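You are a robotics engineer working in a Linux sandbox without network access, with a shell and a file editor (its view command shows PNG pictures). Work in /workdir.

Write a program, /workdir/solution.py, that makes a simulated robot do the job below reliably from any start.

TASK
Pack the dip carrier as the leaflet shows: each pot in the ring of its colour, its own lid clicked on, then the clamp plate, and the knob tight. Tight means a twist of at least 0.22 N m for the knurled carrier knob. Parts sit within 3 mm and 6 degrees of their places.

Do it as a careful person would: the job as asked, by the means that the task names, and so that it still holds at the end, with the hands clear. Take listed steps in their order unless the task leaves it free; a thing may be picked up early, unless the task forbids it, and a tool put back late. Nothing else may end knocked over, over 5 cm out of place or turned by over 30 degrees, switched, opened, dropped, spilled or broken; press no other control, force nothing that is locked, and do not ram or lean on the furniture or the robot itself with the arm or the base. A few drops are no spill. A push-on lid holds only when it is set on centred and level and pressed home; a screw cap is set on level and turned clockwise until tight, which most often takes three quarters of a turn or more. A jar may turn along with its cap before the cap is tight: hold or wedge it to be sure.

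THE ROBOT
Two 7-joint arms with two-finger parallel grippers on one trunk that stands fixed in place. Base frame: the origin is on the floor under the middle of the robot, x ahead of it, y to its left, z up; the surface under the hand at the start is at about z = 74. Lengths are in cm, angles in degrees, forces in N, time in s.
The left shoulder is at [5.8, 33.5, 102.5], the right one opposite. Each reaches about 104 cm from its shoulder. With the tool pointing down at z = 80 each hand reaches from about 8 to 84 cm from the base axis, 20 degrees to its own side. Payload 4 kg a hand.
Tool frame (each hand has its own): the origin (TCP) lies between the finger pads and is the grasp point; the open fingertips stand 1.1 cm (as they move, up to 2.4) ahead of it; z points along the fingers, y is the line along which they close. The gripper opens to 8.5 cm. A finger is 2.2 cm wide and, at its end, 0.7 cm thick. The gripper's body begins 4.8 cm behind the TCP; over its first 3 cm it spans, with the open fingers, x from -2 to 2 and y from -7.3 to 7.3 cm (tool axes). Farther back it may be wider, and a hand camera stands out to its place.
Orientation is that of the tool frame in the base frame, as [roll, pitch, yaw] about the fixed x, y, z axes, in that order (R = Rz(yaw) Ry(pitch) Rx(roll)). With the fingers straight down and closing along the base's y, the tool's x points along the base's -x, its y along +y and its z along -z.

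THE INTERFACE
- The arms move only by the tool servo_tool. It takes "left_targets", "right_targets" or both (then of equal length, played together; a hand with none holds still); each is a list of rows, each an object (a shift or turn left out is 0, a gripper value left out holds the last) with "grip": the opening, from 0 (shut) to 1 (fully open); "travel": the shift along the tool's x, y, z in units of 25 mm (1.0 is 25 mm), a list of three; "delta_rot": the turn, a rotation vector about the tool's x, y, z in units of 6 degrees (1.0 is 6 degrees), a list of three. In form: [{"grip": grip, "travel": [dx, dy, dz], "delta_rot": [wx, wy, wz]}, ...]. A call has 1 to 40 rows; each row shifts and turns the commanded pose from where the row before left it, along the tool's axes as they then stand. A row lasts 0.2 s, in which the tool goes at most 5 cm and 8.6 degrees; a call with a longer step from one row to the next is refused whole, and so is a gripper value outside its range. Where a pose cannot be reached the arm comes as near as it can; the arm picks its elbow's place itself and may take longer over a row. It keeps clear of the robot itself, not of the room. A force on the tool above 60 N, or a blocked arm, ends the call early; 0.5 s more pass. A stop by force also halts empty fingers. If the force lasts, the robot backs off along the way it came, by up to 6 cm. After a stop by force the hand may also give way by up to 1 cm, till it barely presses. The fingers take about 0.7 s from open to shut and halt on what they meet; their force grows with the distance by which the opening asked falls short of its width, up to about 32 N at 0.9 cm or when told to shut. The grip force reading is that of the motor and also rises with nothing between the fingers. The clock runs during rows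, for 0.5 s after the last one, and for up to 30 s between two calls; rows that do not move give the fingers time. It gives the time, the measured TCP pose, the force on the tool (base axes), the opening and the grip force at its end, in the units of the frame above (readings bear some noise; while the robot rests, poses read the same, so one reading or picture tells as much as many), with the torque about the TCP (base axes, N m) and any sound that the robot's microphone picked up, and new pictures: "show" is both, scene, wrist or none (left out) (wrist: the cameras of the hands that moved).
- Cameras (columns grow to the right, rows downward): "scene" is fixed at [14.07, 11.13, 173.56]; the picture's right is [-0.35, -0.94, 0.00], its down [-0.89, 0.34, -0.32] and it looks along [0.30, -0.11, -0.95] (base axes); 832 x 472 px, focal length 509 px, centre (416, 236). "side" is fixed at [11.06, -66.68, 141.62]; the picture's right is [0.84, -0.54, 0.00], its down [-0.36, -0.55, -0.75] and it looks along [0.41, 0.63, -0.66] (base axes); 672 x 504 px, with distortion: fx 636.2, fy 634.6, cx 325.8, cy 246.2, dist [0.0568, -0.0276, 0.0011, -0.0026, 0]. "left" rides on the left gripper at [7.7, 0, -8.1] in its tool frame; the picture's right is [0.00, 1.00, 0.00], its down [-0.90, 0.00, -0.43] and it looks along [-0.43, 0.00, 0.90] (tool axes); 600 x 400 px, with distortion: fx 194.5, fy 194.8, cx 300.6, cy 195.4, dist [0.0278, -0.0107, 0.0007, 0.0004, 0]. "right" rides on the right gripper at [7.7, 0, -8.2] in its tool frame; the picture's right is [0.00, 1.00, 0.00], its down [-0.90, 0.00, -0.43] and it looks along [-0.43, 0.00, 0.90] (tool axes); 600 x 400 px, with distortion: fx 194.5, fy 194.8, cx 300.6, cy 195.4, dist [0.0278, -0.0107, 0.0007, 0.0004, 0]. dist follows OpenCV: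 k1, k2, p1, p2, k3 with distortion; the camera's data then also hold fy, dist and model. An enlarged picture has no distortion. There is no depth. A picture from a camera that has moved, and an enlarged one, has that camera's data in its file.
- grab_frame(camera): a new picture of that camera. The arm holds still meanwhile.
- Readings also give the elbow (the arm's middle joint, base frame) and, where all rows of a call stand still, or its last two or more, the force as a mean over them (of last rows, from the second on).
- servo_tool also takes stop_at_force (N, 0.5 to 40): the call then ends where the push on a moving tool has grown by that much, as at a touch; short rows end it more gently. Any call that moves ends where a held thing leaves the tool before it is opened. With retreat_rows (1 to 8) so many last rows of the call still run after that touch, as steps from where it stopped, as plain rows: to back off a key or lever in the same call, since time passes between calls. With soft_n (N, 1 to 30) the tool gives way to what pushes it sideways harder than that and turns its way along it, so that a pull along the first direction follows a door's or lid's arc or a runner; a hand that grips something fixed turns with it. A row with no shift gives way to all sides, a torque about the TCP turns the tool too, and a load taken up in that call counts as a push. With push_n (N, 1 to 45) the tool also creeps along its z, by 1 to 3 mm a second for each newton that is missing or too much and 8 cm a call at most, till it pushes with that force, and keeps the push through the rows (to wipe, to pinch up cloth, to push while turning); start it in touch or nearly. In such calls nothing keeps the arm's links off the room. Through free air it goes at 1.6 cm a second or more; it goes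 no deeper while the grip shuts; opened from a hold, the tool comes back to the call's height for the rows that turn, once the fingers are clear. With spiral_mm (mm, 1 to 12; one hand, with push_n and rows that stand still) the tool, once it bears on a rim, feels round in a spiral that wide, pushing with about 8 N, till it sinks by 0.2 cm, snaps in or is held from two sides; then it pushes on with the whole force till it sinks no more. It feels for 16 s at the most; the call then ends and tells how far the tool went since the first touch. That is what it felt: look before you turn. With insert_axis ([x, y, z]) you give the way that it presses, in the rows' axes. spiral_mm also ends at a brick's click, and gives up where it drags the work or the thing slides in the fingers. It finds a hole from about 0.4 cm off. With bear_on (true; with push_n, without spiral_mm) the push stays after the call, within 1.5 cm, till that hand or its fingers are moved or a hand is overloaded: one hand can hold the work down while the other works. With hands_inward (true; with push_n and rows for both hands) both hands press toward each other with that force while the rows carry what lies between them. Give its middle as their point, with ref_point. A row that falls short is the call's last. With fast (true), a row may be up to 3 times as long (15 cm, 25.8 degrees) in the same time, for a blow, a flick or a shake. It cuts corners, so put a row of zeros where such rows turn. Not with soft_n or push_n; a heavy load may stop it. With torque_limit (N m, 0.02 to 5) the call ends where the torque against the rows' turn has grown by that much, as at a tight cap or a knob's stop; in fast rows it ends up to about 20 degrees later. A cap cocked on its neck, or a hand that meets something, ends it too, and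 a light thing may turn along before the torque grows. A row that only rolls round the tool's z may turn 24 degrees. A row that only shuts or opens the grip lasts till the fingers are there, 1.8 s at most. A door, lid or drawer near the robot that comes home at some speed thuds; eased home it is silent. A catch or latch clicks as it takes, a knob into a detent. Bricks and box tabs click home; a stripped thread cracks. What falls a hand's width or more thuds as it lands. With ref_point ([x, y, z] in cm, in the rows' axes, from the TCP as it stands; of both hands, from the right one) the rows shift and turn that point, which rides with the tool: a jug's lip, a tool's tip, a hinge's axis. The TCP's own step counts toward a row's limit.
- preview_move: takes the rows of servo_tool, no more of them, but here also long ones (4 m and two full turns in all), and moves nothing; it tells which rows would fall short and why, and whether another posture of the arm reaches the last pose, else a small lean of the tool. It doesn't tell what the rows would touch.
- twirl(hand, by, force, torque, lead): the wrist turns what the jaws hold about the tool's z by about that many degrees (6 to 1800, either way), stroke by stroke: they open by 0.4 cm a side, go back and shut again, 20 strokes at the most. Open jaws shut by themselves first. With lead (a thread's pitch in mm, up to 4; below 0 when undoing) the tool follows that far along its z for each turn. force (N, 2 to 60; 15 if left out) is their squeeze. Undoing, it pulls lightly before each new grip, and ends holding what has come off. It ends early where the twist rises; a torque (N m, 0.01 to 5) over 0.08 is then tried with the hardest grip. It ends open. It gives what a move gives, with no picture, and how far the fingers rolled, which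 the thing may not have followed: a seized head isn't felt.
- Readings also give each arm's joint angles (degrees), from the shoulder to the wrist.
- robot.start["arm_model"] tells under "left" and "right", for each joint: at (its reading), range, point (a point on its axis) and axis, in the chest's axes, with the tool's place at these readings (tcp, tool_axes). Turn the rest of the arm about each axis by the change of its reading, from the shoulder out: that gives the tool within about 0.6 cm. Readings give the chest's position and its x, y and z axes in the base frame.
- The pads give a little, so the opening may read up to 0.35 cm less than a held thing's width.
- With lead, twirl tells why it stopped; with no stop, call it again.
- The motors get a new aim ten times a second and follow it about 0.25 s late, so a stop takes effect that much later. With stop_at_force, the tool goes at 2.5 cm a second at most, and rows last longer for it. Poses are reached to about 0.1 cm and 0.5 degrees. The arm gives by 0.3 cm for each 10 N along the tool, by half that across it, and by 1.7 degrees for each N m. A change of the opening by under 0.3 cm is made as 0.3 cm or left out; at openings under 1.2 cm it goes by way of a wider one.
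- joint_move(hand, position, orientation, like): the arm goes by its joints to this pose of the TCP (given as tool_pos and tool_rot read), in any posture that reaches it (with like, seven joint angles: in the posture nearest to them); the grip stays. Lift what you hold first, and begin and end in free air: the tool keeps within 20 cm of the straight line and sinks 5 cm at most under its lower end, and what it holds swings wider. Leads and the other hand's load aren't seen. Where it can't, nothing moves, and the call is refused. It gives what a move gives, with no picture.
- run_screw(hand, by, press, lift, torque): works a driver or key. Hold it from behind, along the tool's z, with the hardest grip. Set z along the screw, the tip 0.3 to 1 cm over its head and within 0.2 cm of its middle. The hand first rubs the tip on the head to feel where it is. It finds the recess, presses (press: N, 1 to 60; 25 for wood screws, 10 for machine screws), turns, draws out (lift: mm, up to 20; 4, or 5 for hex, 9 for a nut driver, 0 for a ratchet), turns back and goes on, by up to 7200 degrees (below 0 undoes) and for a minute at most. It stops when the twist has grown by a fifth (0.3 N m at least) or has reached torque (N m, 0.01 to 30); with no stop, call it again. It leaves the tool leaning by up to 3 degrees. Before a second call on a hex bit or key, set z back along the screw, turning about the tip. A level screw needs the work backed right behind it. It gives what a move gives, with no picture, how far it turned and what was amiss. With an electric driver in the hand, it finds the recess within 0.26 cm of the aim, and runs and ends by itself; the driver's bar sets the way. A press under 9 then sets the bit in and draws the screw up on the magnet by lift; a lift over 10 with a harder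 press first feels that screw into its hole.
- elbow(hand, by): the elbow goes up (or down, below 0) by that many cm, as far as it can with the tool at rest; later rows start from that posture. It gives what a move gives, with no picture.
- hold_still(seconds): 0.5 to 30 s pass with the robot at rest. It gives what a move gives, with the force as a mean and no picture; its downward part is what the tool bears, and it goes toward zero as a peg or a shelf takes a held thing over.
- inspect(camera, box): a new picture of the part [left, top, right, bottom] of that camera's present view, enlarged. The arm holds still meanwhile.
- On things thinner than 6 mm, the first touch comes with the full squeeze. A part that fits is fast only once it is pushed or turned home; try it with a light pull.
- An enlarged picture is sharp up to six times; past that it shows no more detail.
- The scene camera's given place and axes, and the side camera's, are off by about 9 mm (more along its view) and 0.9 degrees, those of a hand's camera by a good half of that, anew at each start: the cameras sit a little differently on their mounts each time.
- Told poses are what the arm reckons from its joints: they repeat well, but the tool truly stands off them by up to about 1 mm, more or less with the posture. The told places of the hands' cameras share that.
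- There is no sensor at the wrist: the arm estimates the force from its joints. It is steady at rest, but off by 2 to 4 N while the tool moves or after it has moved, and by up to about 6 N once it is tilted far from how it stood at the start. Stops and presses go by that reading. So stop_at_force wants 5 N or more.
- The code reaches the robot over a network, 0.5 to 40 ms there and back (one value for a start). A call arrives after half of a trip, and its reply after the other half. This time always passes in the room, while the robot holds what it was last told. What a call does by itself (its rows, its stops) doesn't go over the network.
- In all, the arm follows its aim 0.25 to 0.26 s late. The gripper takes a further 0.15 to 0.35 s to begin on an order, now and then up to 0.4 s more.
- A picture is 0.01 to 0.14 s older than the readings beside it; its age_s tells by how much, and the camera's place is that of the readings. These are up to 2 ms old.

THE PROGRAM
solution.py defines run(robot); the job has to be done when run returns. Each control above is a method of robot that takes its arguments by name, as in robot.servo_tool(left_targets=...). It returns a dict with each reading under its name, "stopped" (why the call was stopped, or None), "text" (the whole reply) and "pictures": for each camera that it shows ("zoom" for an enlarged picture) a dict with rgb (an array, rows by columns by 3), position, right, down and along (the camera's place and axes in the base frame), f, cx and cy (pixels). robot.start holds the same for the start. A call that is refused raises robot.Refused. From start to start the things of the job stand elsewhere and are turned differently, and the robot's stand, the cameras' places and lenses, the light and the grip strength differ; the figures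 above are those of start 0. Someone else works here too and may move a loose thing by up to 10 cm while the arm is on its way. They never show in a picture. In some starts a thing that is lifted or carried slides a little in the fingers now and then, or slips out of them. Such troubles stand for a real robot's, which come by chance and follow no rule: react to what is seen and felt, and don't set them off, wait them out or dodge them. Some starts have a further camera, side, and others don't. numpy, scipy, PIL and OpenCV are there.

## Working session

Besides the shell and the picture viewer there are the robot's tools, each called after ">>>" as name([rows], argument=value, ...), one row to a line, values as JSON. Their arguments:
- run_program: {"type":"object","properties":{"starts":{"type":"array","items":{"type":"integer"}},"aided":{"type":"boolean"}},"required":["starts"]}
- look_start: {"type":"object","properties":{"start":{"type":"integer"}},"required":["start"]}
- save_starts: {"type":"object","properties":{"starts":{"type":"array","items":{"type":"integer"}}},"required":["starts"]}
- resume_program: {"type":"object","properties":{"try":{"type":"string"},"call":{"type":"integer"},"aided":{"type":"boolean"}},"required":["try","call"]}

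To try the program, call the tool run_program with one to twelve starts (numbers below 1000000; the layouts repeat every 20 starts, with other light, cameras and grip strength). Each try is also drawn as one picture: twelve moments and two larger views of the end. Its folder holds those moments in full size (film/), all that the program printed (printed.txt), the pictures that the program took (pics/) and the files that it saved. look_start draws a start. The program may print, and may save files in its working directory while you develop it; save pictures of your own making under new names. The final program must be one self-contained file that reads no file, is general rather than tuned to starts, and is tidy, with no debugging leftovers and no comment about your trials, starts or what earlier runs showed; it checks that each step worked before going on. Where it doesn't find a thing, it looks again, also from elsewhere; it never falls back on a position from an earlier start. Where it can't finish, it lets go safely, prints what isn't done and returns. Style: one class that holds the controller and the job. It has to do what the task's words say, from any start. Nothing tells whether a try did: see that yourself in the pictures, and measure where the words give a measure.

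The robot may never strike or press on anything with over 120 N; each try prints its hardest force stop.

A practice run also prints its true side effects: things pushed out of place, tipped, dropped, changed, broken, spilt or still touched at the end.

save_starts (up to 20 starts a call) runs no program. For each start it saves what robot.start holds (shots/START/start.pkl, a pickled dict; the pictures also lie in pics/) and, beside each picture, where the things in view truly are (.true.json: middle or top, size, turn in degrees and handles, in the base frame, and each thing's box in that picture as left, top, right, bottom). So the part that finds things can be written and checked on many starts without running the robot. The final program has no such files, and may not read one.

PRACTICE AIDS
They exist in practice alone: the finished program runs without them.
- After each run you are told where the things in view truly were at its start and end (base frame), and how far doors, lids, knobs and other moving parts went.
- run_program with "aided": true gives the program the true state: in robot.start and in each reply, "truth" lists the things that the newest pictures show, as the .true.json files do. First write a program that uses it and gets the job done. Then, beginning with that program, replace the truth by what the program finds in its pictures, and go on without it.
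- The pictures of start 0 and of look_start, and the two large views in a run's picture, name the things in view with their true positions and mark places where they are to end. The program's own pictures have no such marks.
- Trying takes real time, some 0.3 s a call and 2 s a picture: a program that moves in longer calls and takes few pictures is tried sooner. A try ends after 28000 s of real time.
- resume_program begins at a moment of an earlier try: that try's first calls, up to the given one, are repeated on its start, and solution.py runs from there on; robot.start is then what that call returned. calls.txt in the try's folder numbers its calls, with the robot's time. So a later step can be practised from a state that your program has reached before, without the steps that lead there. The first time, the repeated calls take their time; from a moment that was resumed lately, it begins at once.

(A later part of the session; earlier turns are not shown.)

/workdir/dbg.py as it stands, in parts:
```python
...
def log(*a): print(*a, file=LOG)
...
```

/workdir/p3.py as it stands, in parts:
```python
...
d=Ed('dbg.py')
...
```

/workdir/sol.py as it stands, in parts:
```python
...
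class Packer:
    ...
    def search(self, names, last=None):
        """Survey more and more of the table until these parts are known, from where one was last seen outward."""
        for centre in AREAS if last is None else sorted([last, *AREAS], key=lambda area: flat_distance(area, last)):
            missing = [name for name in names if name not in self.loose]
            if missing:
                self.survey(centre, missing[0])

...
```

>>> run_program(starts=[900001,900003,900004,900005,900007,900009,900010,900012,900014,900016])

```text
start 900001: the program ran to its end; ended at 1323 s after 783 calls; force stops 0; side effects: none; picture: runs/072_start900001/film.png
truly, at the start (base frame, cm): slate dip carrier middle [52.6, 1.1, 78.5], turned -91.0 degrees; red dip pot middle [37.0, -14.6, 76.6], turned -132.0 degrees; yellow dip pot middle [52.9, 19.0, 76.8], turned 86.0 degrees; green dip pot middle [41.8, 19.0, 76.8], turned 90.0 degrees; blue dip pot middle [60.8, -36.2, 76.8], turned 48.0 degrees; white dip pot middle [43.4, 28.2, 76.8], turned -46.0 degrees; clamp plate middle [61.6, -18.5, 75.6], turned 90.0 degrees; red dip lid middle [59.8, 19.0, 75.3], turned 90.0 degrees; yellow dip lid middle [50.0, -17.0, 75.3], turned 90.0 degrees; green dip lid middle [59.7, 31.7, 75.3], turned 8.0 degrees; blue dip lid middle [50.8, 28.0, 75.3], turned 90.0 degrees; white dip lid middle [39.1, -28.6, 75.3], turned 168.0 degrees; knurled carrier knob middle [47.3, -34.7, 76.0], turned 67.0 degrees; dip lid board middle [52.8, -24.0, 74.4], turned -90.0 degrees; dip pot board middle [52.8, 26.0, 74.4], turned -90.0 degrees; dip carrier leaflet middle [84.4, 2.1, 87.3], turned -79.0 degrees
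truly, at the end (base frame, cm): slate dip carrier middle [52.6, 1.1, 78.5], turned -91.0 degrees; red dip pot middle [45.9, 1.3, 77.6], turned -99.0 degrees; yellow dip pot middle [50.4, -5.3, 77.6], turned -59.0 degrees; green dip pot middle [58.1, -3.1, 77.6], turned 132.0 degrees; blue dip pot middle [58.2, 4.9, 77.6], turned 79.0 degrees; white dip pot middle [50.7, 7.7, 77.6], turned -80.0 degrees; clamp plate middle [52.6, 1.1, 80.8], turned 172.0 degrees; red dip lid middle [45.9, 1.3, 79.4], turned 152.0 degrees; yellow dip lid middle [50.4, -5.3, 79.4], turned 102.0 degrees; green dip lid middle [58.1, -3.1, 79.4], turned -21.0 degrees; blue dip lid middle [58.2, 4.9, 79.4], turned 22.0 degrees; white dip lid middle [50.7, 7.7, 79.4], turned -113.0 degrees; knurled carrier knob middle [52.6, 1.1, 83.6], turned 151.0 degrees; dip pot board middle [52.8, 26.0, 74.4], turned -90.0 degrees; dip lid board middle [52.8, -24.0, 74.4], turned -90.0 degrees; dip carrier leaflet middle [84.4, 2.1, 87.3], turned -79.0 degrees
DONE
yellowP DROP; greenP DROP; greenP turned; redP DROP; redP turned; whiteP DROP; blueP DROP; redL DROP; redL the arm can't reach its place; blueL DROP; greenL DROP; whiteL DROP; plate: DROP; knob: DROP
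twists pops 0 0 calls 783 pics 208 sim 1322.5 real 1710

start 900003: the program ran to its end; ended at 2313 s after 1133 calls; force stops 0; side effects: none; picture: runs/072_start900003/film.png
truly, at the start (base frame, cm): slate dip carrier middle [42.8, 1.0, 78.5], turned -90.0 degrees; red dip pot middle [28.9, -13.3, 76.8], turned 11.0 degrees; yellow dip pot middle [42.7, 15.4, 76.8], turned 85.0 degrees; green dip pot middle [31.8, 19.0, 76.8], turned 90.0 degrees; blue dip pot middle [32.8, -35.1, 76.8], turned 125.0 degrees; white dip pot middle [31.8, 26.1, 76.8], turned -61.0 degrees; clamp plate middle [51.6, -18.5, 75.6], turned 90.0 degrees; red dip lid middle [52.3, 18.3, 75.3], turned 57.0 degrees; yellow dip lid middle [40.0, -17.0, 75.3], turned 90.0 degrees; green dip lid middle [49.8, 28.0, 75.3], turned 90.0 degrees; blue dip lid middle [40.8, 28.0, 75.3], turned 90.0 degrees; white dip lid middle [24.0, -21.4, 74.5], turned -176.0 degrees; knurled carrier knob middle [53.1, -27.4, 76.0], turned 175.0 degrees; dip lid board middle [42.8, -24.0, 74.4], turned -90.0 degrees; dip pot board middle [42.8, 26.0, 74.4], turned -90.0 degrees; dip carrier leaflet middle [71.3, -2.8, 87.3], turned -85.0 degrees
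truly, at the end (base frame, cm): slate dip carrier middle [42.9, 1.0, 78.5], turned -90.0 degrees; red dip pot middle [36.1, 1.0, 77.6], turned 19.0 degrees; yellow dip pot middle [40.8, -5.4, 77.6], turned -123.0 degrees; green dip pot middle [48.4, -3.1, 77.6], turned 36.0 degrees; blue dip pot middle [48.4, 4.9, 77.6], turned -169.0 degrees; white dip pot middle [40.7, 7.4, 77.6], turned -109.0 degrees; clamp plate middle [42.8, 1.0, 80.8], turned 140.0 degrees; red dip lid middle [36.1, 1.0, 79.4], turned 176.0 degrees; yellow dip lid middle [40.8, -5.4, 79.4], turned 43.0 degrees; green dip lid middle [48.4, -3.1, 79.4], turned 173.0 degrees; blue dip lid middle [48.4, 4.9, 79.4], turned 119.0 degrees; white dip lid middle [40.7, 7.5, 79.5], turned -115.0 degrees; knurled carrier knob middle [42.9, 1.0, 83.6], turned -97.0 degrees; dip lid board middle [42.8, -24.0, 74.4], turned -90.0 degrees; dip pot board middle [42.8, 26.0, 74.4], turned -90.0 degrees; dip carrier leaflet middle [71.3, -2.8, 87.3], turned -85.0 degrees
DONE
yellowP DROP; yellowP turned; greenP DROP; whiteP DROP; blueP DROP; blueP it wasn't seen well enough to take it; blueP it wasn't seen well enough to take it; blueP it wasn't seen well enough to take it; blueP it wasn't seen well enough to take it; blueP it doesn't sit in its place; redL DROP; yellowL DROP; blueL DROP; greenL DROP; whiteL DROP; plate: DROP; knob: DROP
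twists pops 0 0 calls 1133 pics 336 sim 2313.3 real 3367

start 900004: the program ran to its end; ended at 942 s after 497 calls; force stops 0; side effects: none; picture: runs/072_start900004/film.png
truly, at the start (base frame, cm): slate dip carrier middle [52.8, 1.0, 78.5], turned -90.0 degrees; red dip pot middle [44.1, -17.9, 76.8], turned -94.0 degrees; yellow dip pot middle [50.9, 16.0, 76.8], turned -150.0 degrees; green dip pot middle [43.2, 21.1, 76.8], turned -57.0 degrees; blue dip pot middle [44.0, -30.8, 76.8], turned 11.0 degrees; white dip pot middle [41.1, 28.2, 76.8], turned 88.0 degrees; clamp plate middle [62.3, -18.2, 75.6], turned 90.0 degrees; red dip lid middle [58.9, 18.7, 75.3], turned 88.0 degrees; yellow dip lid middle [50.8, -16.7, 75.3], turned 90.0 degrees; green dip lid middle [59.1, 27.7, 75.3], turned 88.0 degrees; blue dip lid middle [50.0, 30.8, 75.3], turned 166.0 degrees; white dip lid middle [55.5, -35.9, 75.3], turned 73.0 degrees; knurled carrier knob middle [34.2, -25.3, 75.2], turned 156.0 degrees; dip pot board middle [52.1, 25.9, 74.4], turned -92.0 degrees; dip lid board middle [53.5, -23.7, 74.4], turned -90.0 degrees
truly, at the end (base frame, cm): slate dip carrier middle [52.8, 1.0, 78.5], turned -90.0 degrees; red dip pot middle [46.1, 1.0, 77.6], turned -100.0 degrees; yellow dip pot middle [50.7, -5.5, 77.6], turned -136.0 degrees; green dip pot middle [58.3, -3.0, 77.6], turned 3.0 degrees; blue dip pot middle [58.3, 4.9, 77.6], turned 2.0 degrees; white dip pot middle [33.0, -6.3, 76.4], turned -122.0 degrees; clamp plate middle [62.3, -18.2, 75.6], turned 90.0 degrees; red dip lid middle [58.9, 18.7, 75.3], turned 88.0 degrees; yellow dip lid middle [50.8, -16.7, 75.3], turned 90.0 degrees; green dip lid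 middle [59.1, 27.7, 75.3], turned 88.0 degrees; blue dip lid middle [50.0, 30.8, 75.3], turned 166.0 degrees; white dip lid middle [55.5, -35.9, 75.3], turned 73.0 degrees; knurled carrier knob middle [34.2, -25.3, 75.2], turned 156.0 degrees; dip pot board middle [52.1, 25.9, 74.4], turned -92.0 degrees; dip lid board middle [53.5, -23.7, 74.4], turned -90.0 degrees
not done: white pot, white lid, blue lid, green lid, yellow lid, red lid, plate, knob
yellowP DROP; redP DROP; greenP DROP; greenP turned; whiteP DROP; whiteP the arm can't reach its place; blueP DROP; whiteP the arm can't reach its place; whiteP the arm can't reach its place; whiteP the arm can't reach its place; whiteP the arm can't reach its place; whiteP the arm can't reach its place; whiteP the arm can't reach its place
twists pops 0 0 calls 497 pics 146 sim 942.0 real 1571

start 900005: the program ran to its end; ended at 1747 s after 965 calls; force stops 0; side effects: none; picture: runs/072_start900005/film.png
truly, at the start (base frame, cm): slate dip carrier middle [45.5, 1.0, 78.5], turned -89.0 degrees; red dip pot middle [28.8, -16.4, 76.8], turned -144.0 degrees; yellow dip pot middle [42.1, 18.5, 76.8], turned -90.0 degrees; green dip pot middle [32.1, 22.7, 76.8], turned 166.0 degrees; blue dip pot middle [37.9, -33.0, 76.8], turned 4.0 degrees; white dip pot middle [30.8, 32.0, 76.8], turned -106.0 degrees; clamp plate middle [51.9, -18.3, 75.6], turned 90.0 degrees; red dip lid middle [49.8, 20.0, 75.3], turned 91.0 degrees; yellow dip lid middle [38.4, -14.0, 75.3], turned 1.0 degrees; green dip lid middle [50.3, 32.0, 75.3], turned 28.0 degrees; blue dip lid middle [40.8, 28.0, 75.3], turned -168.0 degrees; white dip lid middle [52.9, -41.9, 74.5], turned 69.0 degrees; knurled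 carrier knob middle [53.1, -29.4, 76.0], turned 175.0 degrees; dip lid board middle [43.1, -23.8, 74.4], turned -90.0 degrees; dip pot board middle [42.6, 26.8, 74.4], turned -89.0 degrees; dip carrier leaflet middle [73.6, 1.0, 87.3], turned -84.0 degrees
truly, at the end (base frame, cm): slate dip carrier middle [45.5, 0.9, 78.5], turned -89.0 degrees; red dip pot middle [38.8, 0.8, 77.6], turned -111.0 degrees; yellow dip pot middle [43.7, -5.5, 77.6], turned -65.0 degrees; green dip pot middle [51.2, -2.9, 77.6], turned -135.0 degrees; blue dip pot middle [51.0, 5.0, 77.6], turned 32.0 degrees; white dip pot middle [43.4, 7.4, 77.6], turned -79.0 degrees; clamp plate middle [45.6, 0.9, 80.8], turned 161.0 degrees; red dip lid middle [38.8, 0.8, 79.4], turned 60.0 degrees; yellow dip lid middle [43.7, -5.5, 79.4], turned 13.0 degrees; green dip lid middle [51.2, -2.9, 79.4], turned -138.0 degrees; blue dip lid middle [51.0, 5.0, 79.4], turned -169.0 degrees; white dip lid middle [43.4, 7.4, 79.4], turned -152.0 degrees; knurled carrier knob middle [45.5, 0.9, 83.6], turned -125.0 degrees; dip lid board middle [43.1, -23.8, 74.4], turned -90.0 degrees; dip pot board middle [42.6, 26.8, 74.4], turned -89.0 degrees; dip carrier leaflet middle [74.9, 0.7, 87.3], turned -86.0 degrees
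DONE
yellowP DROP; redP DROP; greenP DROP; greenP turned; whiteP DROP; blueP DROP; redL DROP; redL turned; blueL DROP; greenL DROP; greenL turned; greenL turned; whiteL DROP; redL turned; plate: DROP; knob: DROP
twists pops 0 0 calls 965 pics 259 sim 1747.4 real 2542

start 900007: the program ran to its end; ended at 1338 s after 784 calls; force stops 0; side effects: none; picture: runs/072_start900007/film.png
truly, at the start (base frame, cm): slate dip carrier middle [52.8, 1.0, 78.5], turned -90.0 degrees; red dip pot middle [40.0, -13.6, 76.8], turned -104.0 degrees; yellow dip pot middle [48.1, 16.2, 76.8], turned -177.0 degrees; green dip pot middle [40.9, 17.9, 76.8], turned 168.0 degrees; blue dip pot middle [58.0, -37.6, 76.6], turned -101.0 degrees; white dip pot middle [41.8, 28.0, 76.8], turned 90.0 degrees; clamp plate middle [61.6, -18.5, 75.6], turned 90.0 degrees; red dip lid middle [62.3, 16.8, 75.3], turned 67.0 degrees; yellow dip lid middle [50.0, -17.0, 75.3], turned 90.0 degrees; green dip lid middle [62.4, 25.7, 75.3], turned 52.0 degrees; blue dip lid middle [48.9, 27.7, 75.3], turned 165.0 degrees; white dip lid middle [45.4, -35.2, 75.3], turned 41.0 degrees; knurled carrier knob middle [60.8, -28.5, 76.0], turned 140.0 degrees; dip pot board middle [52.8, 26.0, 74.4], turned -90.0 degrees; dip lid board middle [52.8, -24.0, 74.4], turned -90.0 degrees; dip carrier leaflet middle [82.1, 3.1, 87.3], turned -94.0 degrees
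truly, at the end (base frame, cm): slate dip carrier middle [52.8, 1.0, 78.5], turned -90.0 degrees; red dip pot middle [46.1, 0.9, 77.6], turned -94.0 degrees; yellow dip pot middle [50.8, -5.4, 77.6], turned -178.0 degrees; green dip pot middle [58.4, -3.0, 77.6], turned 8.0 degrees; blue dip pot middle [58.4, 4.9, 77.6], turned -179.0 degrees; white dip pot middle [50.7, 7.4, 77.6], turned 92.0 degrees; clamp plate middle [61.6, -18.5, 75.6], turned 90.0 degrees; red dip lid middle [46.1, 0.9, 79.4], turned 76.0 degrees; yellow dip lid middle [50.8, -5.4, 79.4], turned 63.0 degrees; green dip lid middle [58.4, -3.0, 79.4], turned 86.0 degrees; blue dip lid middle [58.4, 4.9, 79.4], turned 164.0 degrees; white dip lid middle [49.9, -9.6, 76.6], turned 29.0 degrees; knurled carrier knob middle [62.6, -28.2, 76.0], turned 139.0 degrees; dip pot board middle [52.8, 26.0, 74.4], turned -90.0 degrees; dip lid board middle [52.8, -24.0, 74.4], turned -90.0 degrees
not done: white lid, plate, knob
yellowP DROP; greenP DROP; greenP it slipped out of the fingers; whiteP DROP; blueP DROP; yellowL DROP; yellowL it wasn't seen well enough to take it; redL DROP; greenL DROP; blueL DROP; yellowL turned; whiteL DROP; whiteL the arm can't reach its place; whiteL the arm can't reach its place; yellowL turned; whiteL the arm can't reach its place; whiteL the arm can't reach its place; whiteL the arm can't reach its place; whiteL the arm can't reach its place; whiteL the arm can't reach its place
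twists pops 0 1 calls 784 pics 215 sim 1338.2 real 1759

start 900009: the program ran to its end; ended at 1704 s after 976 calls; force stops 0; side effects: none; picture: runs/072_start900009/film.png
truly, at the start (base frame, cm): slate dip carrier middle [47.1, -4.0, 78.5], turned 1.0 degrees; red dip pot middle [28.1, -21.9, 76.8], turned -63.0 degrees; yellow dip pot middle [34.4, 18.5, 76.8], turned 76.0 degrees; green dip pot middle [32.0, 10.8, 76.8], turned -83.0 degrees; blue dip pot middle [48.4, -34.6, 76.8], turned -62.0 degrees; white dip pot middle [31.7, 26.3, 76.8], turned -170.0 degrees; clamp plate middle [51.6, -23.8, 75.6], turned 88.0 degrees; red dip lid middle [50.0, 14.8, 75.3], turned 93.0 degrees; yellow dip lid middle [40.1, -21.9, 75.3], turned 88.0 degrees; green dip lid middle [49.7, 23.8, 75.3], turned 93.0 degrees; blue dip lid middle [41.0, 26.4, 75.3], turned -71.0 degrees; white dip lid middle [25.9, -31.4, 75.0], turned 165.0 degrees; knurled carrier knob middle [42.1, -42.6, 75.5], turned -170.0 degrees; dip lid board middle [42.7, -29.0, 74.4], turned -92.0 degrees; dip pot board middle [42.7, 21.5, 74.4], turned -87.0 degrees; dip carrier leaflet middle [73.9, -2.5, 87.3], turned -81.0 degrees
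truly, at the end (base frame, cm): slate dip carrier middle [47.1, -4.0, 78.5], turned 0.0 degrees; red dip pot middle [47.3, -10.9, 77.6], turned 139.0 degrees; yellow dip pot middle [53.7, -6.0, 77.6], turned 175.0 degrees; green dip pot middle [51.1, 1.5, 77.6], turned -99.0 degrees; blue dip pot middle [43.1, 1.6, 77.6], turned 31.0 degrees; white dip pot middle [40.7, -6.1, 77.6], turned -171.0 degrees; clamp plate middle [47.1, -4.0, 80.8], turned 90.0 degrees; red dip lid middle [47.3, -10.9, 79.4], turned -59.0 degrees; yellow dip lid middle [53.7, -6.0, 79.4], turned 125.0 degrees; green dip lid middle [51.1, 1.5, 79.4], turned 88.0 degrees; blue dip lid middle [43.1, 1.6, 79.4], turned -31.0 degrees; white dip lid middle [40.7, -6.1, 79.4], turned 91.0 degrees; knurled carrier knob middle [47.1, -4.0, 83.6], turned 92.0 degrees; dip carrier leaflet middle [74.5, -2.7, 87.3], turned -82.0 degrees; dip lid board middle [42.7, -29.0, 74.4], turned -92.0 degrees; dip pot board middle [42.8, 21.5, 74.4], turned -87.0 degrees
DONE
greenP DROP; yellowP DROP; blueP DROP; whiteP DROP; redP DROP; redP turned; redL DROP; redL turned; yellowL DROP; greenL DROP; blueL DROP; whiteL DROP; redL turned; plate: DROP; knob: DROP; knob: turned
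twists pops 0 0 calls 976 pics 255 sim 1703.8 real 2257

start 900010: the program ran to its end; ended at 1455 s after 881 calls; force stops 0; side effects: none; picture: runs/072_start900010/film.png
truly, at the start (base frame, cm): slate dip carrier middle [52.8, 1.0, 78.5], turned -90.0 degrees; red dip pot middle [39.0, -17.5, 76.8], turned -8.0 degrees; yellow dip pot middle [48.1, 17.0, 76.8], turned 87.0 degrees; green dip pot middle [41.8, 19.0, 76.8], turned 90.0 degrees; blue dip pot middle [35.4, -25.3, 76.0], turned -3.0 degrees; white dip pot middle [41.3, 30.6, 76.8], turned -108.0 degrees; clamp plate middle [61.6, -18.5, 75.6], turned 90.0 degrees; red dip lid middle [61.3, 16.3, 75.3], turned 178.0 degrees; yellow dip lid middle [50.0, -17.0, 75.3], turned 90.0 degrees; green dip lid middle [59.8, 28.0, 75.3], turned 90.0 degrees; blue dip lid middle [50.8, 28.0, 75.3], turned 90.0 degrees; white dip lid middle [51.5, -33.2, 75.3], turned 111.0 degrees; knurled carrier knob middle [43.3, -32.5, 76.0], turned 40.0 degrees; dip pot board middle [52.8, 26.0, 74.4], turned -90.0 degrees; dip lid board middle [52.8, -24.0, 74.4], turned -90.0 degrees; dip carrier leaflet middle [82.5, -10.3, 87.3], turned -97.0 degrees
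truly, at the end (base frame, cm): slate dip carrier middle [52.8, 1.0, 78.5], turned -90.0 degrees; red dip pot middle [46.1, 0.9, 77.6], turned -5.0 degrees; yellow dip pot middle [50.7, -5.4, 77.6], turned 70.0 degrees; green dip pot middle [58.4, -3.1, 77.6], turned 10.0 degrees; blue dip pot middle [58.4, 5.0, 77.6], turned -62.0 degrees; white dip pot middle [50.7, 7.6, 77.6], turned -106.0 degrees; clamp plate middle [52.8, 1.0, 80.8], turned 132.0 degrees; red dip lid middle [46.1, 0.9, 79.4], turned -134.0 degrees; yellow dip lid middle [50.7, -5.4, 79.4], turned 104.0 degrees; green dip lid middle [58.4, -3.1, 79.4], turned 102.0 degrees; blue dip lid middle [58.4, 5.0, 79.4], turned 100.0 degrees; white dip lid middle [50.7, 7.6, 79.4], turned 121.0 degrees; knurled carrier knob middle [52.8, 1.0, 83.6], turned 91.0 degrees; dip lid board middle [52.8, -24.0, 74.4], turned -90.0 degrees; dip pot board middle [52.8, 26.0, 74.4], turned -90.0 degrees; dip carrier leaflet middle [82.5, -10.3, 87.3], turned -97.0 degrees
DONE
yellowP DROP; greenP DROP; redP DROP; blueP DROP; whiteP DROP; redL DROP; redL it wasn't seen well enough to take it; yellowL DROP; blueL DROP; greenL DROP; redL turned; whiteL DROP; redL turned; plate: DROP; knob: DROP
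twists pops 0 0 calls 881 pics 235 sim 1454.7 real 1946

start 900012: the program ran to its end; ended at 1771 s after 1018 calls; force stops 2, the hardest at 65 N; side effects: none; picture: runs/072_start900012/film.png
truly, at the start (base frame, cm): slate dip carrier middle [41.4, -3.9, 78.5], turned -88.0 degrees; red dip pot middle [29.6, -21.6, 76.8], turned 0.0 degrees; yellow dip pot middle [40.8, 14.0, 76.8], turned 90.0 degrees; green dip pot middle [32.2, 13.0, 76.8], turned -53.0 degrees; blue dip pot middle [38.9, -29.6, 76.8], turned -42.0 degrees; white dip pot middle [35.0, 25.8, 76.8], turned 8.0 degrees; clamp plate middle [51.6, -23.5, 75.6], turned 90.0 degrees; red dip lid middle [49.8, 14.0, 75.3], turned 90.0 degrees; yellow dip lid middle [41.0, -19.6, 75.3], turned 73.0 degrees; green dip lid middle [49.8, 23.0, 75.3], turned 90.0 degrees; blue dip lid middle [42.2, 22.0, 75.3], turned 7.0 degrees; white dip lid middle [49.1, -34.4, 75.3], turned 73.0 degrees; knurled carrier knob middle [28.1, -38.6, 76.0], turned -8.0 degrees; dip lid board middle [42.8, -29.0, 74.4], turned -90.0 degrees; dip carrier leaflet middle [70.9, -6.1, 87.3], turned -86.0 degrees; dip pot board middle [42.8, 21.0, 74.4], turned -90.0 degrees
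truly, at the end (base frame, cm): slate dip carrier middle [41.4, -3.9, 78.5], turned -88.0 degrees; red dip pot middle [34.7, -4.1, 77.6], turned 20.0 degrees; yellow dip pot middle [39.7, -10.4, 77.6], turned 18.0 degrees; green dip pot middle [47.1, -7.8, 77.6], turned -133.0 degrees; blue dip pot middle [46.8, 0.3, 77.6], turned -146.0 degrees; white dip pot middle [39.0, 2.5, 77.6], turned 22.0 degrees; clamp plate middle [41.3, -3.9, 80.8], turned 172.0 degrees; red dip lid middle [34.7, -4.1, 79.4], turned 157.0 degrees; yellow dip lid middle [39.7, -10.4, 79.4], turned 86.0 degrees; green dip lid middle [47.1, -7.8, 79.4], turned 11.0 degrees; blue dip lid middle [46.8, 0.3, 79.4], turned -30.0 degrees; white dip lid middle [39.0, 2.5, 79.4], turned -170.0 degrees; knurled carrier knob middle [29.6, -22.3, 75.3], turned -75.0 degrees; dip lid board middle [45.7, -27.2, 74.4], turned -91.0 degrees; dip pot board middle [42.8, 21.0, 74.4], turned -90.0 degrees; tea towel middle [71.7, 46.9, 76.2], its own corners [[73.0, 60.5, 74.1], [65.9, 46.3, 74.1], [79.4, 35.5, 74.1], [73.9, 43.9, 79.4]], 19% lying open
not done: knob
yellowP DROP; greenP DROP; redP DROP; blueP DROP; blueP turned; whiteP DROP; whiteP it slipped out of the fingers; redL DROP; blueL DROP; blueL it wasn't seen well enough to take it; greenL DROP; whiteL DROP; plate: DROP; knob: DROP; knob: turned; knob: stopped in row 2 (right hand): the force on ; knob: the fingers didn't get down to it; knob: stopped in row 4 (right hand): the force on ; knob: the fingers didn't get down to it; knob: stopped in row 5 (right hand): the arm was b; knob: turned
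twists pops 0 0 calls 1018 pics 273 sim 1770.7 real 2351

start 900014: the program ran to its end; ended at 1909 s after 1122 calls; force stops 0; side effects: none; picture: runs/072_start900014/film.png
truly, at the start (base frame, cm): slate dip carrier middle [54.2, 5.6, 78.5], turned -89.0 degrees; red dip pot middle [69.0, -24.3, 76.5], turned 163.0 degrees; yellow dip pot middle [50.7, 24.4, 76.8], turned 128.0 degrees; green dip pot middle [43.7, 23.1, 76.8], turned 88.0 degrees; blue dip pot middle [51.8, -28.1, 76.8], turned -14.0 degrees; white dip pot middle [41.2, 30.0, 76.8], turned 159.0 degrees; clamp plate middle [61.6, -13.5, 75.6], turned 90.0 degrees; red dip lid middle [59.1, 23.7, 75.3], turned 90.0 degrees; yellow dip lid middle [50.0, -12.0, 75.3], turned 90.0 degrees; green dip lid middle [59.2, 32.7, 75.3], turned 90.0 degrees; blue dip lid middle [50.2, 32.8, 75.3], turned 90.0 degrees; white dip lid middle [43.3, -29.0, 75.3], turned -105.0 degrees; knurled carrier knob middle [64.0, -32.7, 75.5], turned 16.0 degrees; dip lid board middle [52.8, -19.0, 74.4], turned -90.0 degrees; dip pot board middle [52.2, 30.8, 74.4], turned -90.0 degrees; dip carrier leaflet middle [83.8, 9.4, 87.3], turned -80.0 degrees
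truly, at the end (base frame, cm): slate dip carrier middle [54.2, 5.6, 78.5], turned -89.0 degrees; red dip pot middle [47.5, 5.4, 77.6], turned 174.0 degrees; yellow dip pot middle [52.3, -1.0, 77.6], turned 135.0 degrees; green dip pot middle [59.8, 1.7, 77.6], turned -162.0 degrees; blue dip pot middle [59.7, 9.6, 77.6], turned -107.0 degrees; white dip pot middle [52.0, 12.1, 77.6], turned 129.0 degrees; clamp plate middle [54.2, 5.6, 80.8], turned 131.0 degrees; red dip lid middle [47.5, 5.4, 79.4], turned 134.0 degrees; yellow dip lid middle [52.3, -1.0, 79.4], turned 62.0 degrees; green dip lid middle [59.8, 1.7, 79.4], turned -1.0 degrees; blue dip lid middle [59.7, 9.6, 79.4], turned 67.0 degrees; white dip lid middle [52.0, 12.1, 79.4], turned -177.0 degrees; knurled carrier knob middle [54.2, 5.6, 83.6], turned -20.0 degrees; dip lid board middle [52.8, -19.0, 74.4], turned -90.0 degrees; dip pot board middle [52.4, 30.7, 74.4], turned -90.0 degrees; dip carrier leaflet middle [83.8, 9.4, 87.3], turned -80.0 degrees
DONE
yellowP DROP; greenP DROP; whiteP DROP; redP DROP; blueP DROP; yellowL DROP; redL DROP; blueL DROP; blueL turned; greenL DROP; greenL turned; whiteL DROP; blueL turned; greenL turned; blueL turned; blueL it wasn't seen in the fingers; plate: DROP; knob: DROP; knob: turned; knob: turned
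twists pops 0 0 calls 1122 pics 298 sim 1909.3 real 2388

start 900016: the program ran to its end; ended at 1858 s after 1080 calls; force stops 0; side effects: none; picture: runs/072_start900016/film.png
truly, at the start (base frame, cm): slate dip carrier middle [42.8, -4.0, 78.5], turned -90.0 degrees; red dip pot middle [31.8, -22.0, 76.8], turned 90.0 degrees; yellow dip pot middle [42.1, 13.2, 76.8], turned -6.0 degrees; green dip pot middle [31.8, 14.0, 76.8], turned 90.0 degrees; blue dip pot middle [52.5, -40.7, 76.8], turned 111.0 degrees; white dip pot middle [31.8, 23.0, 76.8], turned 90.0 degrees; clamp plate middle [51.6, -23.5, 75.6], turned 90.0 degrees; red dip lid middle [49.8, 14.0, 75.3], turned 90.0 degrees; yellow dip lid middle [40.5, -24.0, 75.3], turned 83.0 degrees; green dip lid middle [49.2, 26.9, 75.3], turned -128.0 degrees; blue dip lid middle [40.8, 23.0, 75.3], turned 90.0 degrees; white dip lid middle [38.9, -40.9, 75.3], turned 165.0 degrees; knurled carrier knob middle [53.3, -33.4, 76.0], turned 86.0 degrees; dip pot board middle [42.8, 21.0, 74.4], turned -90.0 degrees; dip carrier leaflet middle [73.6, -0.7, 87.3], turned -102.0 degrees; dip lid board middle [42.8, -29.0, 74.4], turned -90.0 degrees
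truly, at the end (base frame, cm): slate dip carrier middle [42.8, -4.0, 78.5], turned -90.0 degrees; red dip pot middle [36.1, -4.0, 77.6], turned 156.0 degrees; yellow dip pot middle [40.8, -10.4, 77.6], turned -23.0 degrees; green dip pot middle [48.4, -8.0, 77.6], turned 118.0 degrees; blue dip pot middle [48.4, -0.1, 77.6], turned 61.0 degrees; white dip pot middle [40.8, 2.5, 77.6], turned 124.0 degrees; clamp plate middle [42.9, -3.9, 80.8], turned 166.0 degrees; red dip lid middle [36.1, -4.0, 79.4], turned 23.0 degrees; yellow dip lid middle [40.8, -10.4, 79.4], turned 42.0 degrees; green dip lid middle [48.4, -8.0, 79.4], turned -116.0 degrees; blue dip lid middle [48.4, -0.1, 79.4], turned 121.0 degrees; white dip lid middle [40.8, 2.5, 79.4], turned 143.0 degrees; knurled carrier knob middle [42.8, -4.0, 83.6], turned 157.0 degrees; dip pot board middle [42.8, 21.0, 74.4], turned -90.0 degrees; dip lid board middle [42.8, -29.0, 74.4], turned -90.0 degrees; dip carrier leaflet middle [73.6, -0.7, 87.3], turned -102.0 degrees
DONE
yellowP DROP; greenP DROP; whiteP it slipped out of the fingers; whiteP DROP; blueP DROP; redL DROP; yellowL DROP; blueL DROP; greenL DROP; greenL turned; whiteL DROP; whiteL turned; whiteL turned; greenL it slipped out of the fingers; greenL turned; greenL it slipped out of the fingers; greenL turned; greenL turned; plate: DROP; knob: DROP
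twists pops 0 0 calls 1080 pics 288 sim 1858.0 real 2474
```

```bash
cd /workdir; q(){ f=runs/072_start$1/log.txt; echo "=== $1"; grep -E "^(  PLAN|!! pack|DROP)" $f | tail -$2 | cut -c1-125; }; q 900004 17; q 900007 22; q 900012 22; f=runs/072_start900004/log.txt; grep -B9 "^!! pack: the arm" $f | grep -E "servo|^>" | head -12 | cut -c1-190;  f=runs/072_start900007/log.txt; grep -B9 "^!! pack: the arm" $f | grep -E "servo|^>" | head -9 | cut -c1-190
```

```text
=== 900004
DROP ('pot', 'blue') [ 47.05 -19.62  84.99] from carrier [ -5.69 -20.67   9.4 ]
!! pack: DROP
  PLAN blue pot [ 47.07 -19.63  85.25] t0.2 s0.00 right lean 0 twist 78 d 45.7 clear 7.3 cpu 0.1
  PLAN blue pot [ 45.52 -25.74  78.79] t0.5 s0.56 right lean 0 twist 78 d 41.1 clear 4.2 cpu 0.1
  PLAN white pot [73.23 -2.65 79.46] t45.6 s0.44 right lean 28 twist 174 d 81.4 clear 9.0 cpu 1.2
!! pack: the arm can't reach its place
  PLAN green pot [43.41 20.83 78.78] t4.4 s0.62 left lean 0 twist 102 d 41.0 clear 6.8 cpu 0.1
  PLAN white pot [73.23 -2.65 79.46] t45.6 s0.44 right lean 28 twist 174 d 81.4 clear 9.0 cpu 1.6
!! pack: the arm can't reach its place
  PLAN white pot [73.23 -2.65 79.46] t45.6 s0.44 right lean 28 twist 174 d 81.4 clear 9.0 cpu 1.5
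!! pack: the arm can't reach its place
  PLAN white pot [73.23 -2.65 79.46] t45.6 s0.44 right lean 28 twist 174 d 81.4 clear 9.0 cpu 1.4
!! pack: the arm can't reach its place
  PLAN white pot [73.23 -2.65 79.46] t45.6 s0.44 right lean -28 twist 30 d 83.2 clear 9.0 cpu 1.4
!! pack: the arm can't reach its place
  PLAN white pot [73.23 -2.65 79.46] t45.6 s0.44 left lean 28 twist 174 d 82.6 clear 9.0 cpu 1.2
!! pack: the arm can't reach its place
=== 900007
!! pack: it had toppled and was turned
  PLAN white lid [ 45.45 -35.35  75.88] t0.6 s0.82 right lean 0 twist 78 d 40.1 clear 9.0 cpu 0.2
DROP ('lid', 'white') [46.61 -6.6  83.42] from carrier [-6.24 -7.48  7.82]
!! pack: DROP
  PLAN white lid [46.55 -6.58 82.3 ] t0.4 s0.00 right lean 0 twist 78 d 50.3 clear 2.1 cpu 0.8
  PLAN white lid [72.33  7.16 77.05] t54.8 s0.53 left lean 28 twist 174 d 84.8 clear 9.0 cpu 1.5
!! pack: the arm can't reach its place
  PLAN white lid [72.33  7.16 77.05] t54.8 s0.53 left lean 28 twist 174 d 84.8 clear 9.0 cpu 1.3
!! pack: the arm can't reach its place
  PLAN yellow lid [ 40.12 -13.72  77.73] t89.8 s0.00 right lean 62 twist 90 d 42.4 clear 4.6 cpu 0.2
!! pack: it had toppled and was turned
  PLAN white lid [72.33  7.16 77.05] t54.8 s0.53 left lean -28 twist 30 d 86.3 clear 9.0 cpu 1.2
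!! pack: the arm can't reach its place
  PLAN white lid [72.33  7.16 77.05] t54.8 s0.53 left lean 28 twist 174 d 84.8 clear 9.0 cpu 1.4
!! pack: the arm can't reach its place
  PLAN white lid [72.33  7.16 77.05] t54.8 s0.53 left lean 28 twist 204 d 85.9 clear 9.0 cpu 1.7
!! pack: the arm can't reach its place
  PLAN yellow lid [ 57.91 -38.5   76.04] t0.3 s0.00 right lean 0 twist 78 d 52.5 clear 5.3 cpu 0.2
  PLAN white lid [72.33  7.16 77.05] t54.8 s0.53 left lean 28 twist 174 d 84.8 clear 9.0 cpu 1.5
!! pack: the arm can't reach its place
  PLAN white lid [72.33  7.16 77.05] t54.8 s0.53 left lean 28 twist 174 d 84.8 clear 9.0 cpu 1.5
!! pack: the arm can't reach its place
=== 900012
DROP ('knob', None) [ 28.26 -38.81  87.48] from carrier [-13.02 -34.96  11.98]
!! pack: DROP
  PLAN  knob [ 28.05 -38.56  86.71] t0.1 s0.00 right lean 0 twist 78 d 27.8 clear 9.0 cpu 0.1
  PLAN  knob [ 26.32 -49.03  76.29] t6.1 s0.75 right lean 8 twist 42 d 27.5 clear 9.0 cpu 0.4
  PLAN  knob [ 26.3  -49.07  74.1 ] t179.3 s0.66 right lean 152 twist 84 d 28.5 clear 9.0 cpu 0.2
!! pack: it had toppled and was turned
  PLAN  knob [ 28.25 -38.78  76.44] t90.1 s0.00 right lean 62 twist 84 d 27.7 clear 9.0 cpu 0.3
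  PLAN  knob [ 25.68 -39.01  75.72] t92.8 s0.52 right lean 76 twist 300 d 28.9 clear 9.0 cpu 0.9
  PLAN  knob [ 25.6  -39.02  75.55] t90.1 s0.87 right lean 83 twist 288 d 27.3 clear 9.0 cpu 0.8
  PLAN  knob [ 25.59 -39.01  75.58] t90.9 s0.77 right lean 62 twist 270 d 51.8 clear 9.0 cpu 0.4
!! pack: stopped in row 2 (right hand): the force on the tool passed its limit at 65 N (the readings are from after the stop)
  PLAN  knob [ 25.59 -39.01  75.58] t90.9 s0.77 right lean 62 twist 288 d 43.1 clear 9.0 cpu 0.4
!! pack: the fingers didn't get down to it
  PLAN  knob [ 25.54 -39.11  75.56] t90.2 s0.87 right lean 76 twist 300 d 30.1 clear 9.0 cpu 0.7
  PLAN  knob [ 25.59 -39.    75.57] t90.1 s0.89 right lean 62 twist 270 d 51.8 clear 9.0 cpu 0.5
!! pack: stopped in row 4 (right hand): the force on the tool passed its limit at 60 N (the readings are from after the stop)
  PLAN  knob [ 25.59 -39.    75.57] t90.1 s0.89 right lean 62 twist 288 d 43.2 clear 9.0 cpu 0.4
!! pack: the fingers didn't get down to it
  PLAN  knob [ 25.55 -39.11  75.58] t90.1 s0.87 right lean 62 twist 270 d 51.5 clear 9.0 cpu 0.4
!! pack: stopped in row 5 (right hand): the arm was blocked (hand on something outside); the commanded pose is now the measur
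  PLAN  knob [ 25.55 -39.11  75.58] t90.1 s0.87 right lean 83 twist 288 d 27.3 clear 9.0 cpu 0.9
!! pack: it had toppled and was turned
    #324 servo l n19   t 643.2 [37.95, 42.09, 99.94] [-179.8, 0.0, -105.3] F [-0.4, -0.2, -0.4] Mz 0.22 w 5.9 J [-11, 6, 6, 109, -1, 64, 122] [-0.05  0.09 -0.05]  
    #325 servo r n18   t 646.9 [66.82, -13.58, 92.58] [-163.9, 6.7, 41.4] F [1.2, 1.8, -0.9] Mz 0.07 w 8.53 J [12, 73, -16, 5, 3, 116, 23] [-8.65 -8.17  1.98]  
    #326 servo r n6   t 647.6 [66.89, -13.54, 92.56] [-163.9, 6.7, 40.9] F [-1.9, 1.8, -1.2] Mz -0.14 w 8.53 J [12, 73, -16, 4, 3, 116, 23] [-8.58 -8.13  1.96]  
    #327 servo r n6   t 648.3 [66.89, -13.56, 92.57] [-163.9, 6.7, 40.9] F [-1.9, 1.8, -1.3] Mz -0.15 w 8.53 J [12, 73, -16, 4, 3, 116, 23] [-8.58 -8.15  1.97]  
    #328 servo r n6   t 649.1 [66.89, -13.55, 92.57] [-163.9, 6.7, 40.9] F [-1.9, 1.9, -1.2] Mz -0.14 w 8.53 J [12, 73, -16, 4, 3, 116, 23] [-8.58 -8.14  1.97]  
> pack ('pot', 'white') (after call 395)
> on_seat ('pot', 'white') (after call 395)
    #396 servo r n17   t 779.4 [66.1, 0.0, 88.97] [-169.9, -0.3, 61.2] F [0.9, 1.1, -0.8] Mz -0.03 w 5.9 J [25, 76, -13, 3, 4, 107, 34] [-9.37  5.41 -1.63]  
    #397 servo r n10   t 780.4 [66.17, -0.15, 89.03] [-169.9, -0.2, 60.2] F [0.7, 1.4, -1.2] Mz 0.02 w 5.9 J [24, 75, -13, 5, 4, 106, 33] [-9.3   5.26 -1.57]  
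    #398 servo r n10   t 781.4 [66.25, -0.29, 88.98] [-169.4, -0.3, 59.1] F [-0.2, 2.0, -1.7] Mz 0.03 w 5.87 J [24, 76, -12, 3, 3, 107, 32] [-9.22  5.12 -1.62]  
    #399 servo r n10   t 782.2 [66.39, -0.46, 89.01] [-169.4, -0.2, 58.3] F [-1.0, 2.1, -1.5] Mz -0.02 w 5.87 J [24, 76, -12, 3, 2, 107, 31] [-9.08  4.95 -1.59]  
> pack ('pot', 'white') (after call 430)
    #632 servo r n12   t 1095.7 [38.02, -42.07, 99.77] [-179.8, -0.3, 105.4] F [0.3, -0.1, 1.7] Mz -0.01 w 8.53 J [-67, 15, -62, 107, 14, 66, 106] [ 0.02 -0.07 -0.23]  
    #633 servo l n20   t 1099.1 [65.54, 18.93, 91.83] [162.1, 10.3, -45.3] F [1.4, 2.3, -0.9] Mz 0.54 w 8.53 J [8, 71, -6, 10, -4, 117, 31] [-11.76   9.73   3.29]  
    #634 servo l n8   t 1099.8 [65.6, 18.84, 91.84] [162.2, 10.2, -44.8] F [0.4, 1.6, -1.4] Mz 0.38 w 8.53 J [8, 71, -6, 11, -4, 116, 31] [-11.7    9.64   3.3 ]  
    #635 servo l n8   t 1100.5 [65.71, 18.77, 91.7] [162.2, 10.2, -44.8] F [1.5, -0.2, 0.3] Mz 0.29 w 8.53 J [8, 72, -6, 9, -4, 117, 30] [-11.59   9.57   3.16]  
    #636 servo l n8   t 1101.3 [65.72, 18.57, 91.68] [162.5, 10.6, -44.3] F [0.3, 0.1, 0.7] Mz 0.28 w 8.53 J [9, 72, -6, 8, -4, 118, 30] [-11.58   9.37   3.14]  
    #646 servo l n13   t 1117.5 [51.61, 1.47, 88.59] [179.8, -0.1, -24.4] F [2.1, 2.0, -1.3] Mz 0.12 w 8.53 J [34, 41, -1, 77, 0, 62, -10] [ 0.09 -0.06 -0.01]  
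> pack ('lid', 'white') (after call 647)
    #648 servo l n9   t 1121.3 [65.28, 5.59, 88.57] [170.6, 12.3, -21.8] F [0.1, 1.5, 0.2] Mz 0.33 w 8.53 J [20, 76, -5, 3, -5, 113, -3] [-12.02  -3.61   0.03]  
    #649 servo l n6   t 1122.0 [65.26, 5.6, 88.54] [170.6, 12.4, -21.8] F [0.1, 1.5, 0.2] Mz 0.32 w 8.53 J [20, 76, -5, 3, -5, 113, -3] [-12.04  -3.6   -0.  ]  
```

```bash
cd /workdir; f=runs/072_start900012/log.txt; grep -A14 "twist 270 d 51.8" $f | grep -E "servo|^>|!!|PLAN" | head -9 | cut -c1-200; echo; grep -A22 "lean 83 twist 288 d 27.3" $f | grep -E "servo|^>|!!|PLAN" | head -34 | cut -c1-200 | sed -n '1,8p;18,34p'; for s in 900005 900009; do echo == $s; python3 - <<E
import re,numpy as np
from scipy.spatial.transform import Rotation as R
rows=[]
for i,l in enumerate(open('runs/072_start$s/log.txt')):
    m=re.search(r'#(\d+) servo (\w) .* t [\d.]+ (\[.*?\]) (\[.*?\]) F (\[.*?\])',l)
    if m:
        p=np.array(eval(m[3])); r=R.from_euler('xyz',eval(m[4]),degrees=True).as_matrix()
        pts=p+np.array([[0,0,0],[10,0,-8],[0,7,-6],[0,-7,-6],[0,0,-20],[0,0,-31]])@r.T
        k=(pts[:,0]-0.7*(pts[:,2]-74)).argmax()
        rows.append((round(pts[k,0]-0.7*(pts[k,2]-74),1),i,k,pts[k].round(1),m[3],m[4],m[5]))
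for r in sorted(rows,key=lambda r:-r[0])[:4]: print(*r)
E
done
```

```text
  PLAN  knob [ 25.59 -39.01  75.58] t90.9 s0.77 right lean 62 twist 270 d 51.8 clear 9.0 cpu 0.4
    #903 servo r n3   t 1568.4 [27.01, -39.0, 81.47] [-166.7, 8.0, 106.7] F [-0.8, 0.0, -1.4] Mz -0.14 w 4.64 J [-7, 24, -8, 138, 28, 32, 79] [-0.01  0.05 -0.04]  
    #904 servo r n6   t 1570.1 [27.04, -39.05, 87.87] [-179.7, 0.0, 105.5] F [-0.2, -1.3, -0.6] Mz -0.09 w 4.64 J [-32, 6, -17, 139, 3, 36, 118] [ 0.02  0.   -0.03]  
    #905 servo r n22   t 1575.1 [35.59, -32.57, 87.79] [-95.6, 4.1, 132.6] F [-1.7, 1.6, -1.9] Mz 0.1 w 4.64 J [17, 70, -9, 78, 26, 118, 92] [ 0.08 -0.02 -0.11]  
    #906 servo r n5   t 1576.6 [35.36, -32.81, 80.27] [-99.3, 4.2, 132.2] F [-6.0, -5.9, 55.8] Mz 0.07 w 4.45 J [19, 76, -6, 75, 25, 109, 92] [-0.15 -0.26  3.36]  
    #907 servo r n3   t 1577.5 [35.66, -32.65, 80.48] [-99.2, 4.1, 132.0] F [0.2, 0.1, 0.8] Mz -0.23 w 4.64 J [19, 76, -6, 75, 25, 110, 92] [ 0.15 -0.1   3.57] stopped in row 2 (right hand): the force
!! pack: stopped in row 2 (right hand): the force on the tool passed its limit at 65 N (the readings are from after the stop); the commanded pose is now the measured one
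> put_back (after call 907)
> find_carrier (after call 907)

  PLAN  knob [ 25.6  -39.02  75.55] t90.1 s0.87 right lean 83 twist 288 d 27.3 clear 9.0 cpu 0.8
    #892 servo r n3   t 1554.2 [28.04, -37.97, 81.67] [-156.0, 12.7, 111.5] F [0.0, -0.8, -0.6] Mz -0.09 w 4.64 J [6, 31, -5, 130, 26, 45, 75] [ 0.03 -0.01  0.04]  
    #893 servo r n8   t 1556.4 [27.98, -38.03, 87.86] [-180.0, 0.3, 108.5] F [-0.3, -0.6, 0.9] Mz -0.18 w 4.64 J [-24, 6, -12, 138, 3, 36, 118] [-0.03 -0.07 -0.04]  
    #894 servo r n6   t 1558.1 [28.83, -38.9, 87.48] [-164.9, 7.1, 107.2] F [-0.5, -0.4, 0.0] Mz -0.05 w 4.64 J [-10, 16, -11, 129, 18, 49, 91] [-0.03 -0.04 -0.  ]  
    #895 servo r n1  g0.54 t 1558.9 [28.83, -38.9, 87.49] [-164.9, 7.1, 107.2] F [-0.4, -0.4, 0.0] Mz -0.06 w 4.64 J [-10, 16, -11, 129, 18, 49, 91] [-0.03 -0.04  0.01]  
    #897 servo r n4   t 1560.3 [27.12, -38.83, 82.97] [-167.7, 8.6, 105.9] F [-1.9, -0.4, -0.1] Mz 0.08 w 4.64 J [-6, 20, -8, 138, 25, 35, 81] [-0.03 -0.05 -0.01]  
    #898 servo r n9 {'stop_at_force': 10}  t 1562.7 [26.51, -39.46, 79.46] [-167.7, 8.6, 105.9] F [-0.8, -1.1, 0.1] Mz -0.03 w 4.64 J [-4, 27, -4, 141, 32, 26, 75] [-0.04  0.05  0.06]  
    #899 servo r n1   t 1563.4 [26.55, -39.49, 79.37] [-167.8, 8.6, 105.9] F [-0.4, -0.8, -0.5] Mz 0.0 w 4.64 J [-4, 27, -3, 141, 32, 25, 75] [-0.    0.02 -0.03]  
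  PLAN  knob [ 25.55 -39.11  75.58] t90.1 s0.87 right lean 83 twist 288 d 27.3 clear 9.0 cpu 0.9
    #1001 servo r n16   t 1738.6 [28.75, -38.94, 87.5] [-165.1, 6.9, 107.3] F [-0.4, 0.0, -1.3] Mz -0.08 w 8.51 J [4, 16, 6, 130, 13, 48, 98] [-0.05  0.   -0.02]  {'stops so far': '3, the hardest at 6
    #1002 servo r n1  g0.54 t 1739.9 [28.75, -38.93, 87.5] [-165.1, 7.0, 107.3] F [-0.5, 0.0, -1.3] Mz -0.08 w 4.64 J [4, 16, 6, 130, 13, 48, 98] [-0.05  0.01 -0.02]  {'stops so far': '3, the hardest 
    #1004 servo r n4   t 1741.4 [27.18, -38.73, 83.07] [-167.6, 8.2, 106.9] F [-0.5, -0.7, -0.4] Mz -0.04 w 4.64 J [6, 20, 7, 138, 17, 33, 92] [-0.03 -0.01 -0.03]  {'stops so far': '3, the hardest at 
    #1005 servo r n9 {'stop_at_force': 10}  t 1743.8 [26.61, -39.45, 79.51] [-167.6, 8.2, 106.9] F [0.0, -0.5, 0.3] Mz -0.12 w 4.64 J [6, 27, 9, 141, 20, 23, 90] [ 0.   -0.   -0.01]  {'stops so far': 
    #1006 servo r n1   t 1744.5 [26.63, -39.45, 79.52] [-167.7, 8.2, 106.9] F [0.0, -0.5, 0.3] Mz -0.12 w 4.64 J [6, 26, 9, 141, 20, 23, 90] [ 0.02 -0.   -0.  ]  {'stops so far': '3, the hardest at 65
    #1008 servo r n3   t 1745.8 [26.64, -39.53, 78.89] [-165.9, 7.3, 107.1] F [-1.3, 0.2, 0.2] Mz 0.0 w 4.64 J [4, 29, 8, 140, 19, 24, 91] [ 0.01  0.04 -0.02]  {'stops so far': '3, the hardest at 65 N
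    #1009 servo r n9 {'stop_at_force': 7}  t 1748.1 [26.22, -39.93, 76.88] [-166.1, 7.3, 107.1] F [0.8, -0.7, 2.7] Mz -0.02 w 4.64 J [5, 33, 10, 141, 21, 18, 89] [0.03 0.06 0.09]  {'stops so far': '3,
    #1010 servo r n1  g0.00 t 1750.0 [26.21, -39.97, 76.9] [-165.8, 7.3, 107.1] F [-0.5, -1.0, 3.1] Mz -0.15 w 3.36 J [4, 33, 9, 141, 21, 19, 89] [0.02 0.02 0.11]  {'stops so far': '3, the hardest at 
> turn_over ('knob', None) (after call 1010)
> carry (after call 1010)
    #1011 servo r n13   t 1753.3 [26.23, -39.96, 87.26] [-165.9, 7.4, 107.1] F [-0.7, 0.4, -1.3] Mz -0.03 w 3.36 J [2, 13, 6, 135, 15, 44, 98] [ 0.02  0.01 -0.02]  {'stops so far': '3, the hardest at 
    #1012 servo r n17   t 1757.3 [30.33, -23.0, 87.32] [-179.7, -61.7, 116.6] F [-0.2, 0.0, -0.8] Mz -0.12 w 3.36 J [-30, 47, -12, 117, -32, 70, 161] [0.02 0.03 0.04]  {'stops so far': '3, the hardest
    #1013 servo r n12   t 1760.2 [30.29, -22.94, 78.1] [-179.6, -61.7, 116.6] F [-0.2, 0.3, 0.3] Mz -0.16 w 3.36 J [-38, 63, -23, 114, -23, 56, 156] [-0.02  0.09  0.01]  {'stops so far': '3, the harde
    #1014 servo r n13 {'stop_at_force': 6}  t 1762.7 [30.33, -22.94, 76.86] [179.9, -61.8, 117.1] F [0.6, 0.4, 1.0] Mz -0.24 w 3.36 J [-38, 65, -23, 114, -22, 55, 157] [0.02 0.09 0.97] stopped in row 
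    #1015 servo r n1  g0.54 t 1763.9 [30.33, -22.94, 76.86] [179.9, -61.9, 117.1] F [0.1, 0.3, 0.3] Mz -0.22 w 4.54 J [-38, 65, -23, 114, -22, 55, 157]   {'stops so far': '3, the hardest at 65 N'}
!! pack: it had toppled and was turned
== 900005
61.9 1040 2 [67.7 13.1 82.2] [60.18, 12.38, 76.9] [-179.9, 27.7, 73.9] [0.6, 0.0, 0.9]
61.6 1039 2 [67.7 13.2 82.8] [60.23, 12.49, 77.45] [179.9, 27.7, 73.8] [-0.5, 0.3, 5.8]
61.2 1038 2 [67.6 13.2 83.1] [60.17, 12.58, 77.75] [179.5, 27.5, 73.1] [-0.7, 1.3, 5.6]
60.8 1033 2 [67.7 13.5 83.8] [60.27, 12.89, 78.39] [179.3, 26.7, 73.5] [0.9, 0.5, 0.5]
== 900009
60.9 743 1 [64.5 18.7 79.1] [58.69, 7.49, 76.87] [179.8, 28.8, 62.5] [0.0, 0.7, 1.4]
60.7 742 1 [64.7 19.1 79.7] [58.89, 7.9, 77.62] [-179.9, 29.1, 62.5] [-0.4, 2.2, 1.3]
60.5 738 1 [64.8 19.4 80.3] [59.06, 8.2, 78.15] [-179.7, 29.2, 63.0] [-1.2, -0.6, 0.1]
60.4 737 1 [64.8 19.4 80.3] [59.04, 8.17, 78.15] [-179.7, 29.2, 63.0] [-1.6, 0.5, 2.0]
```

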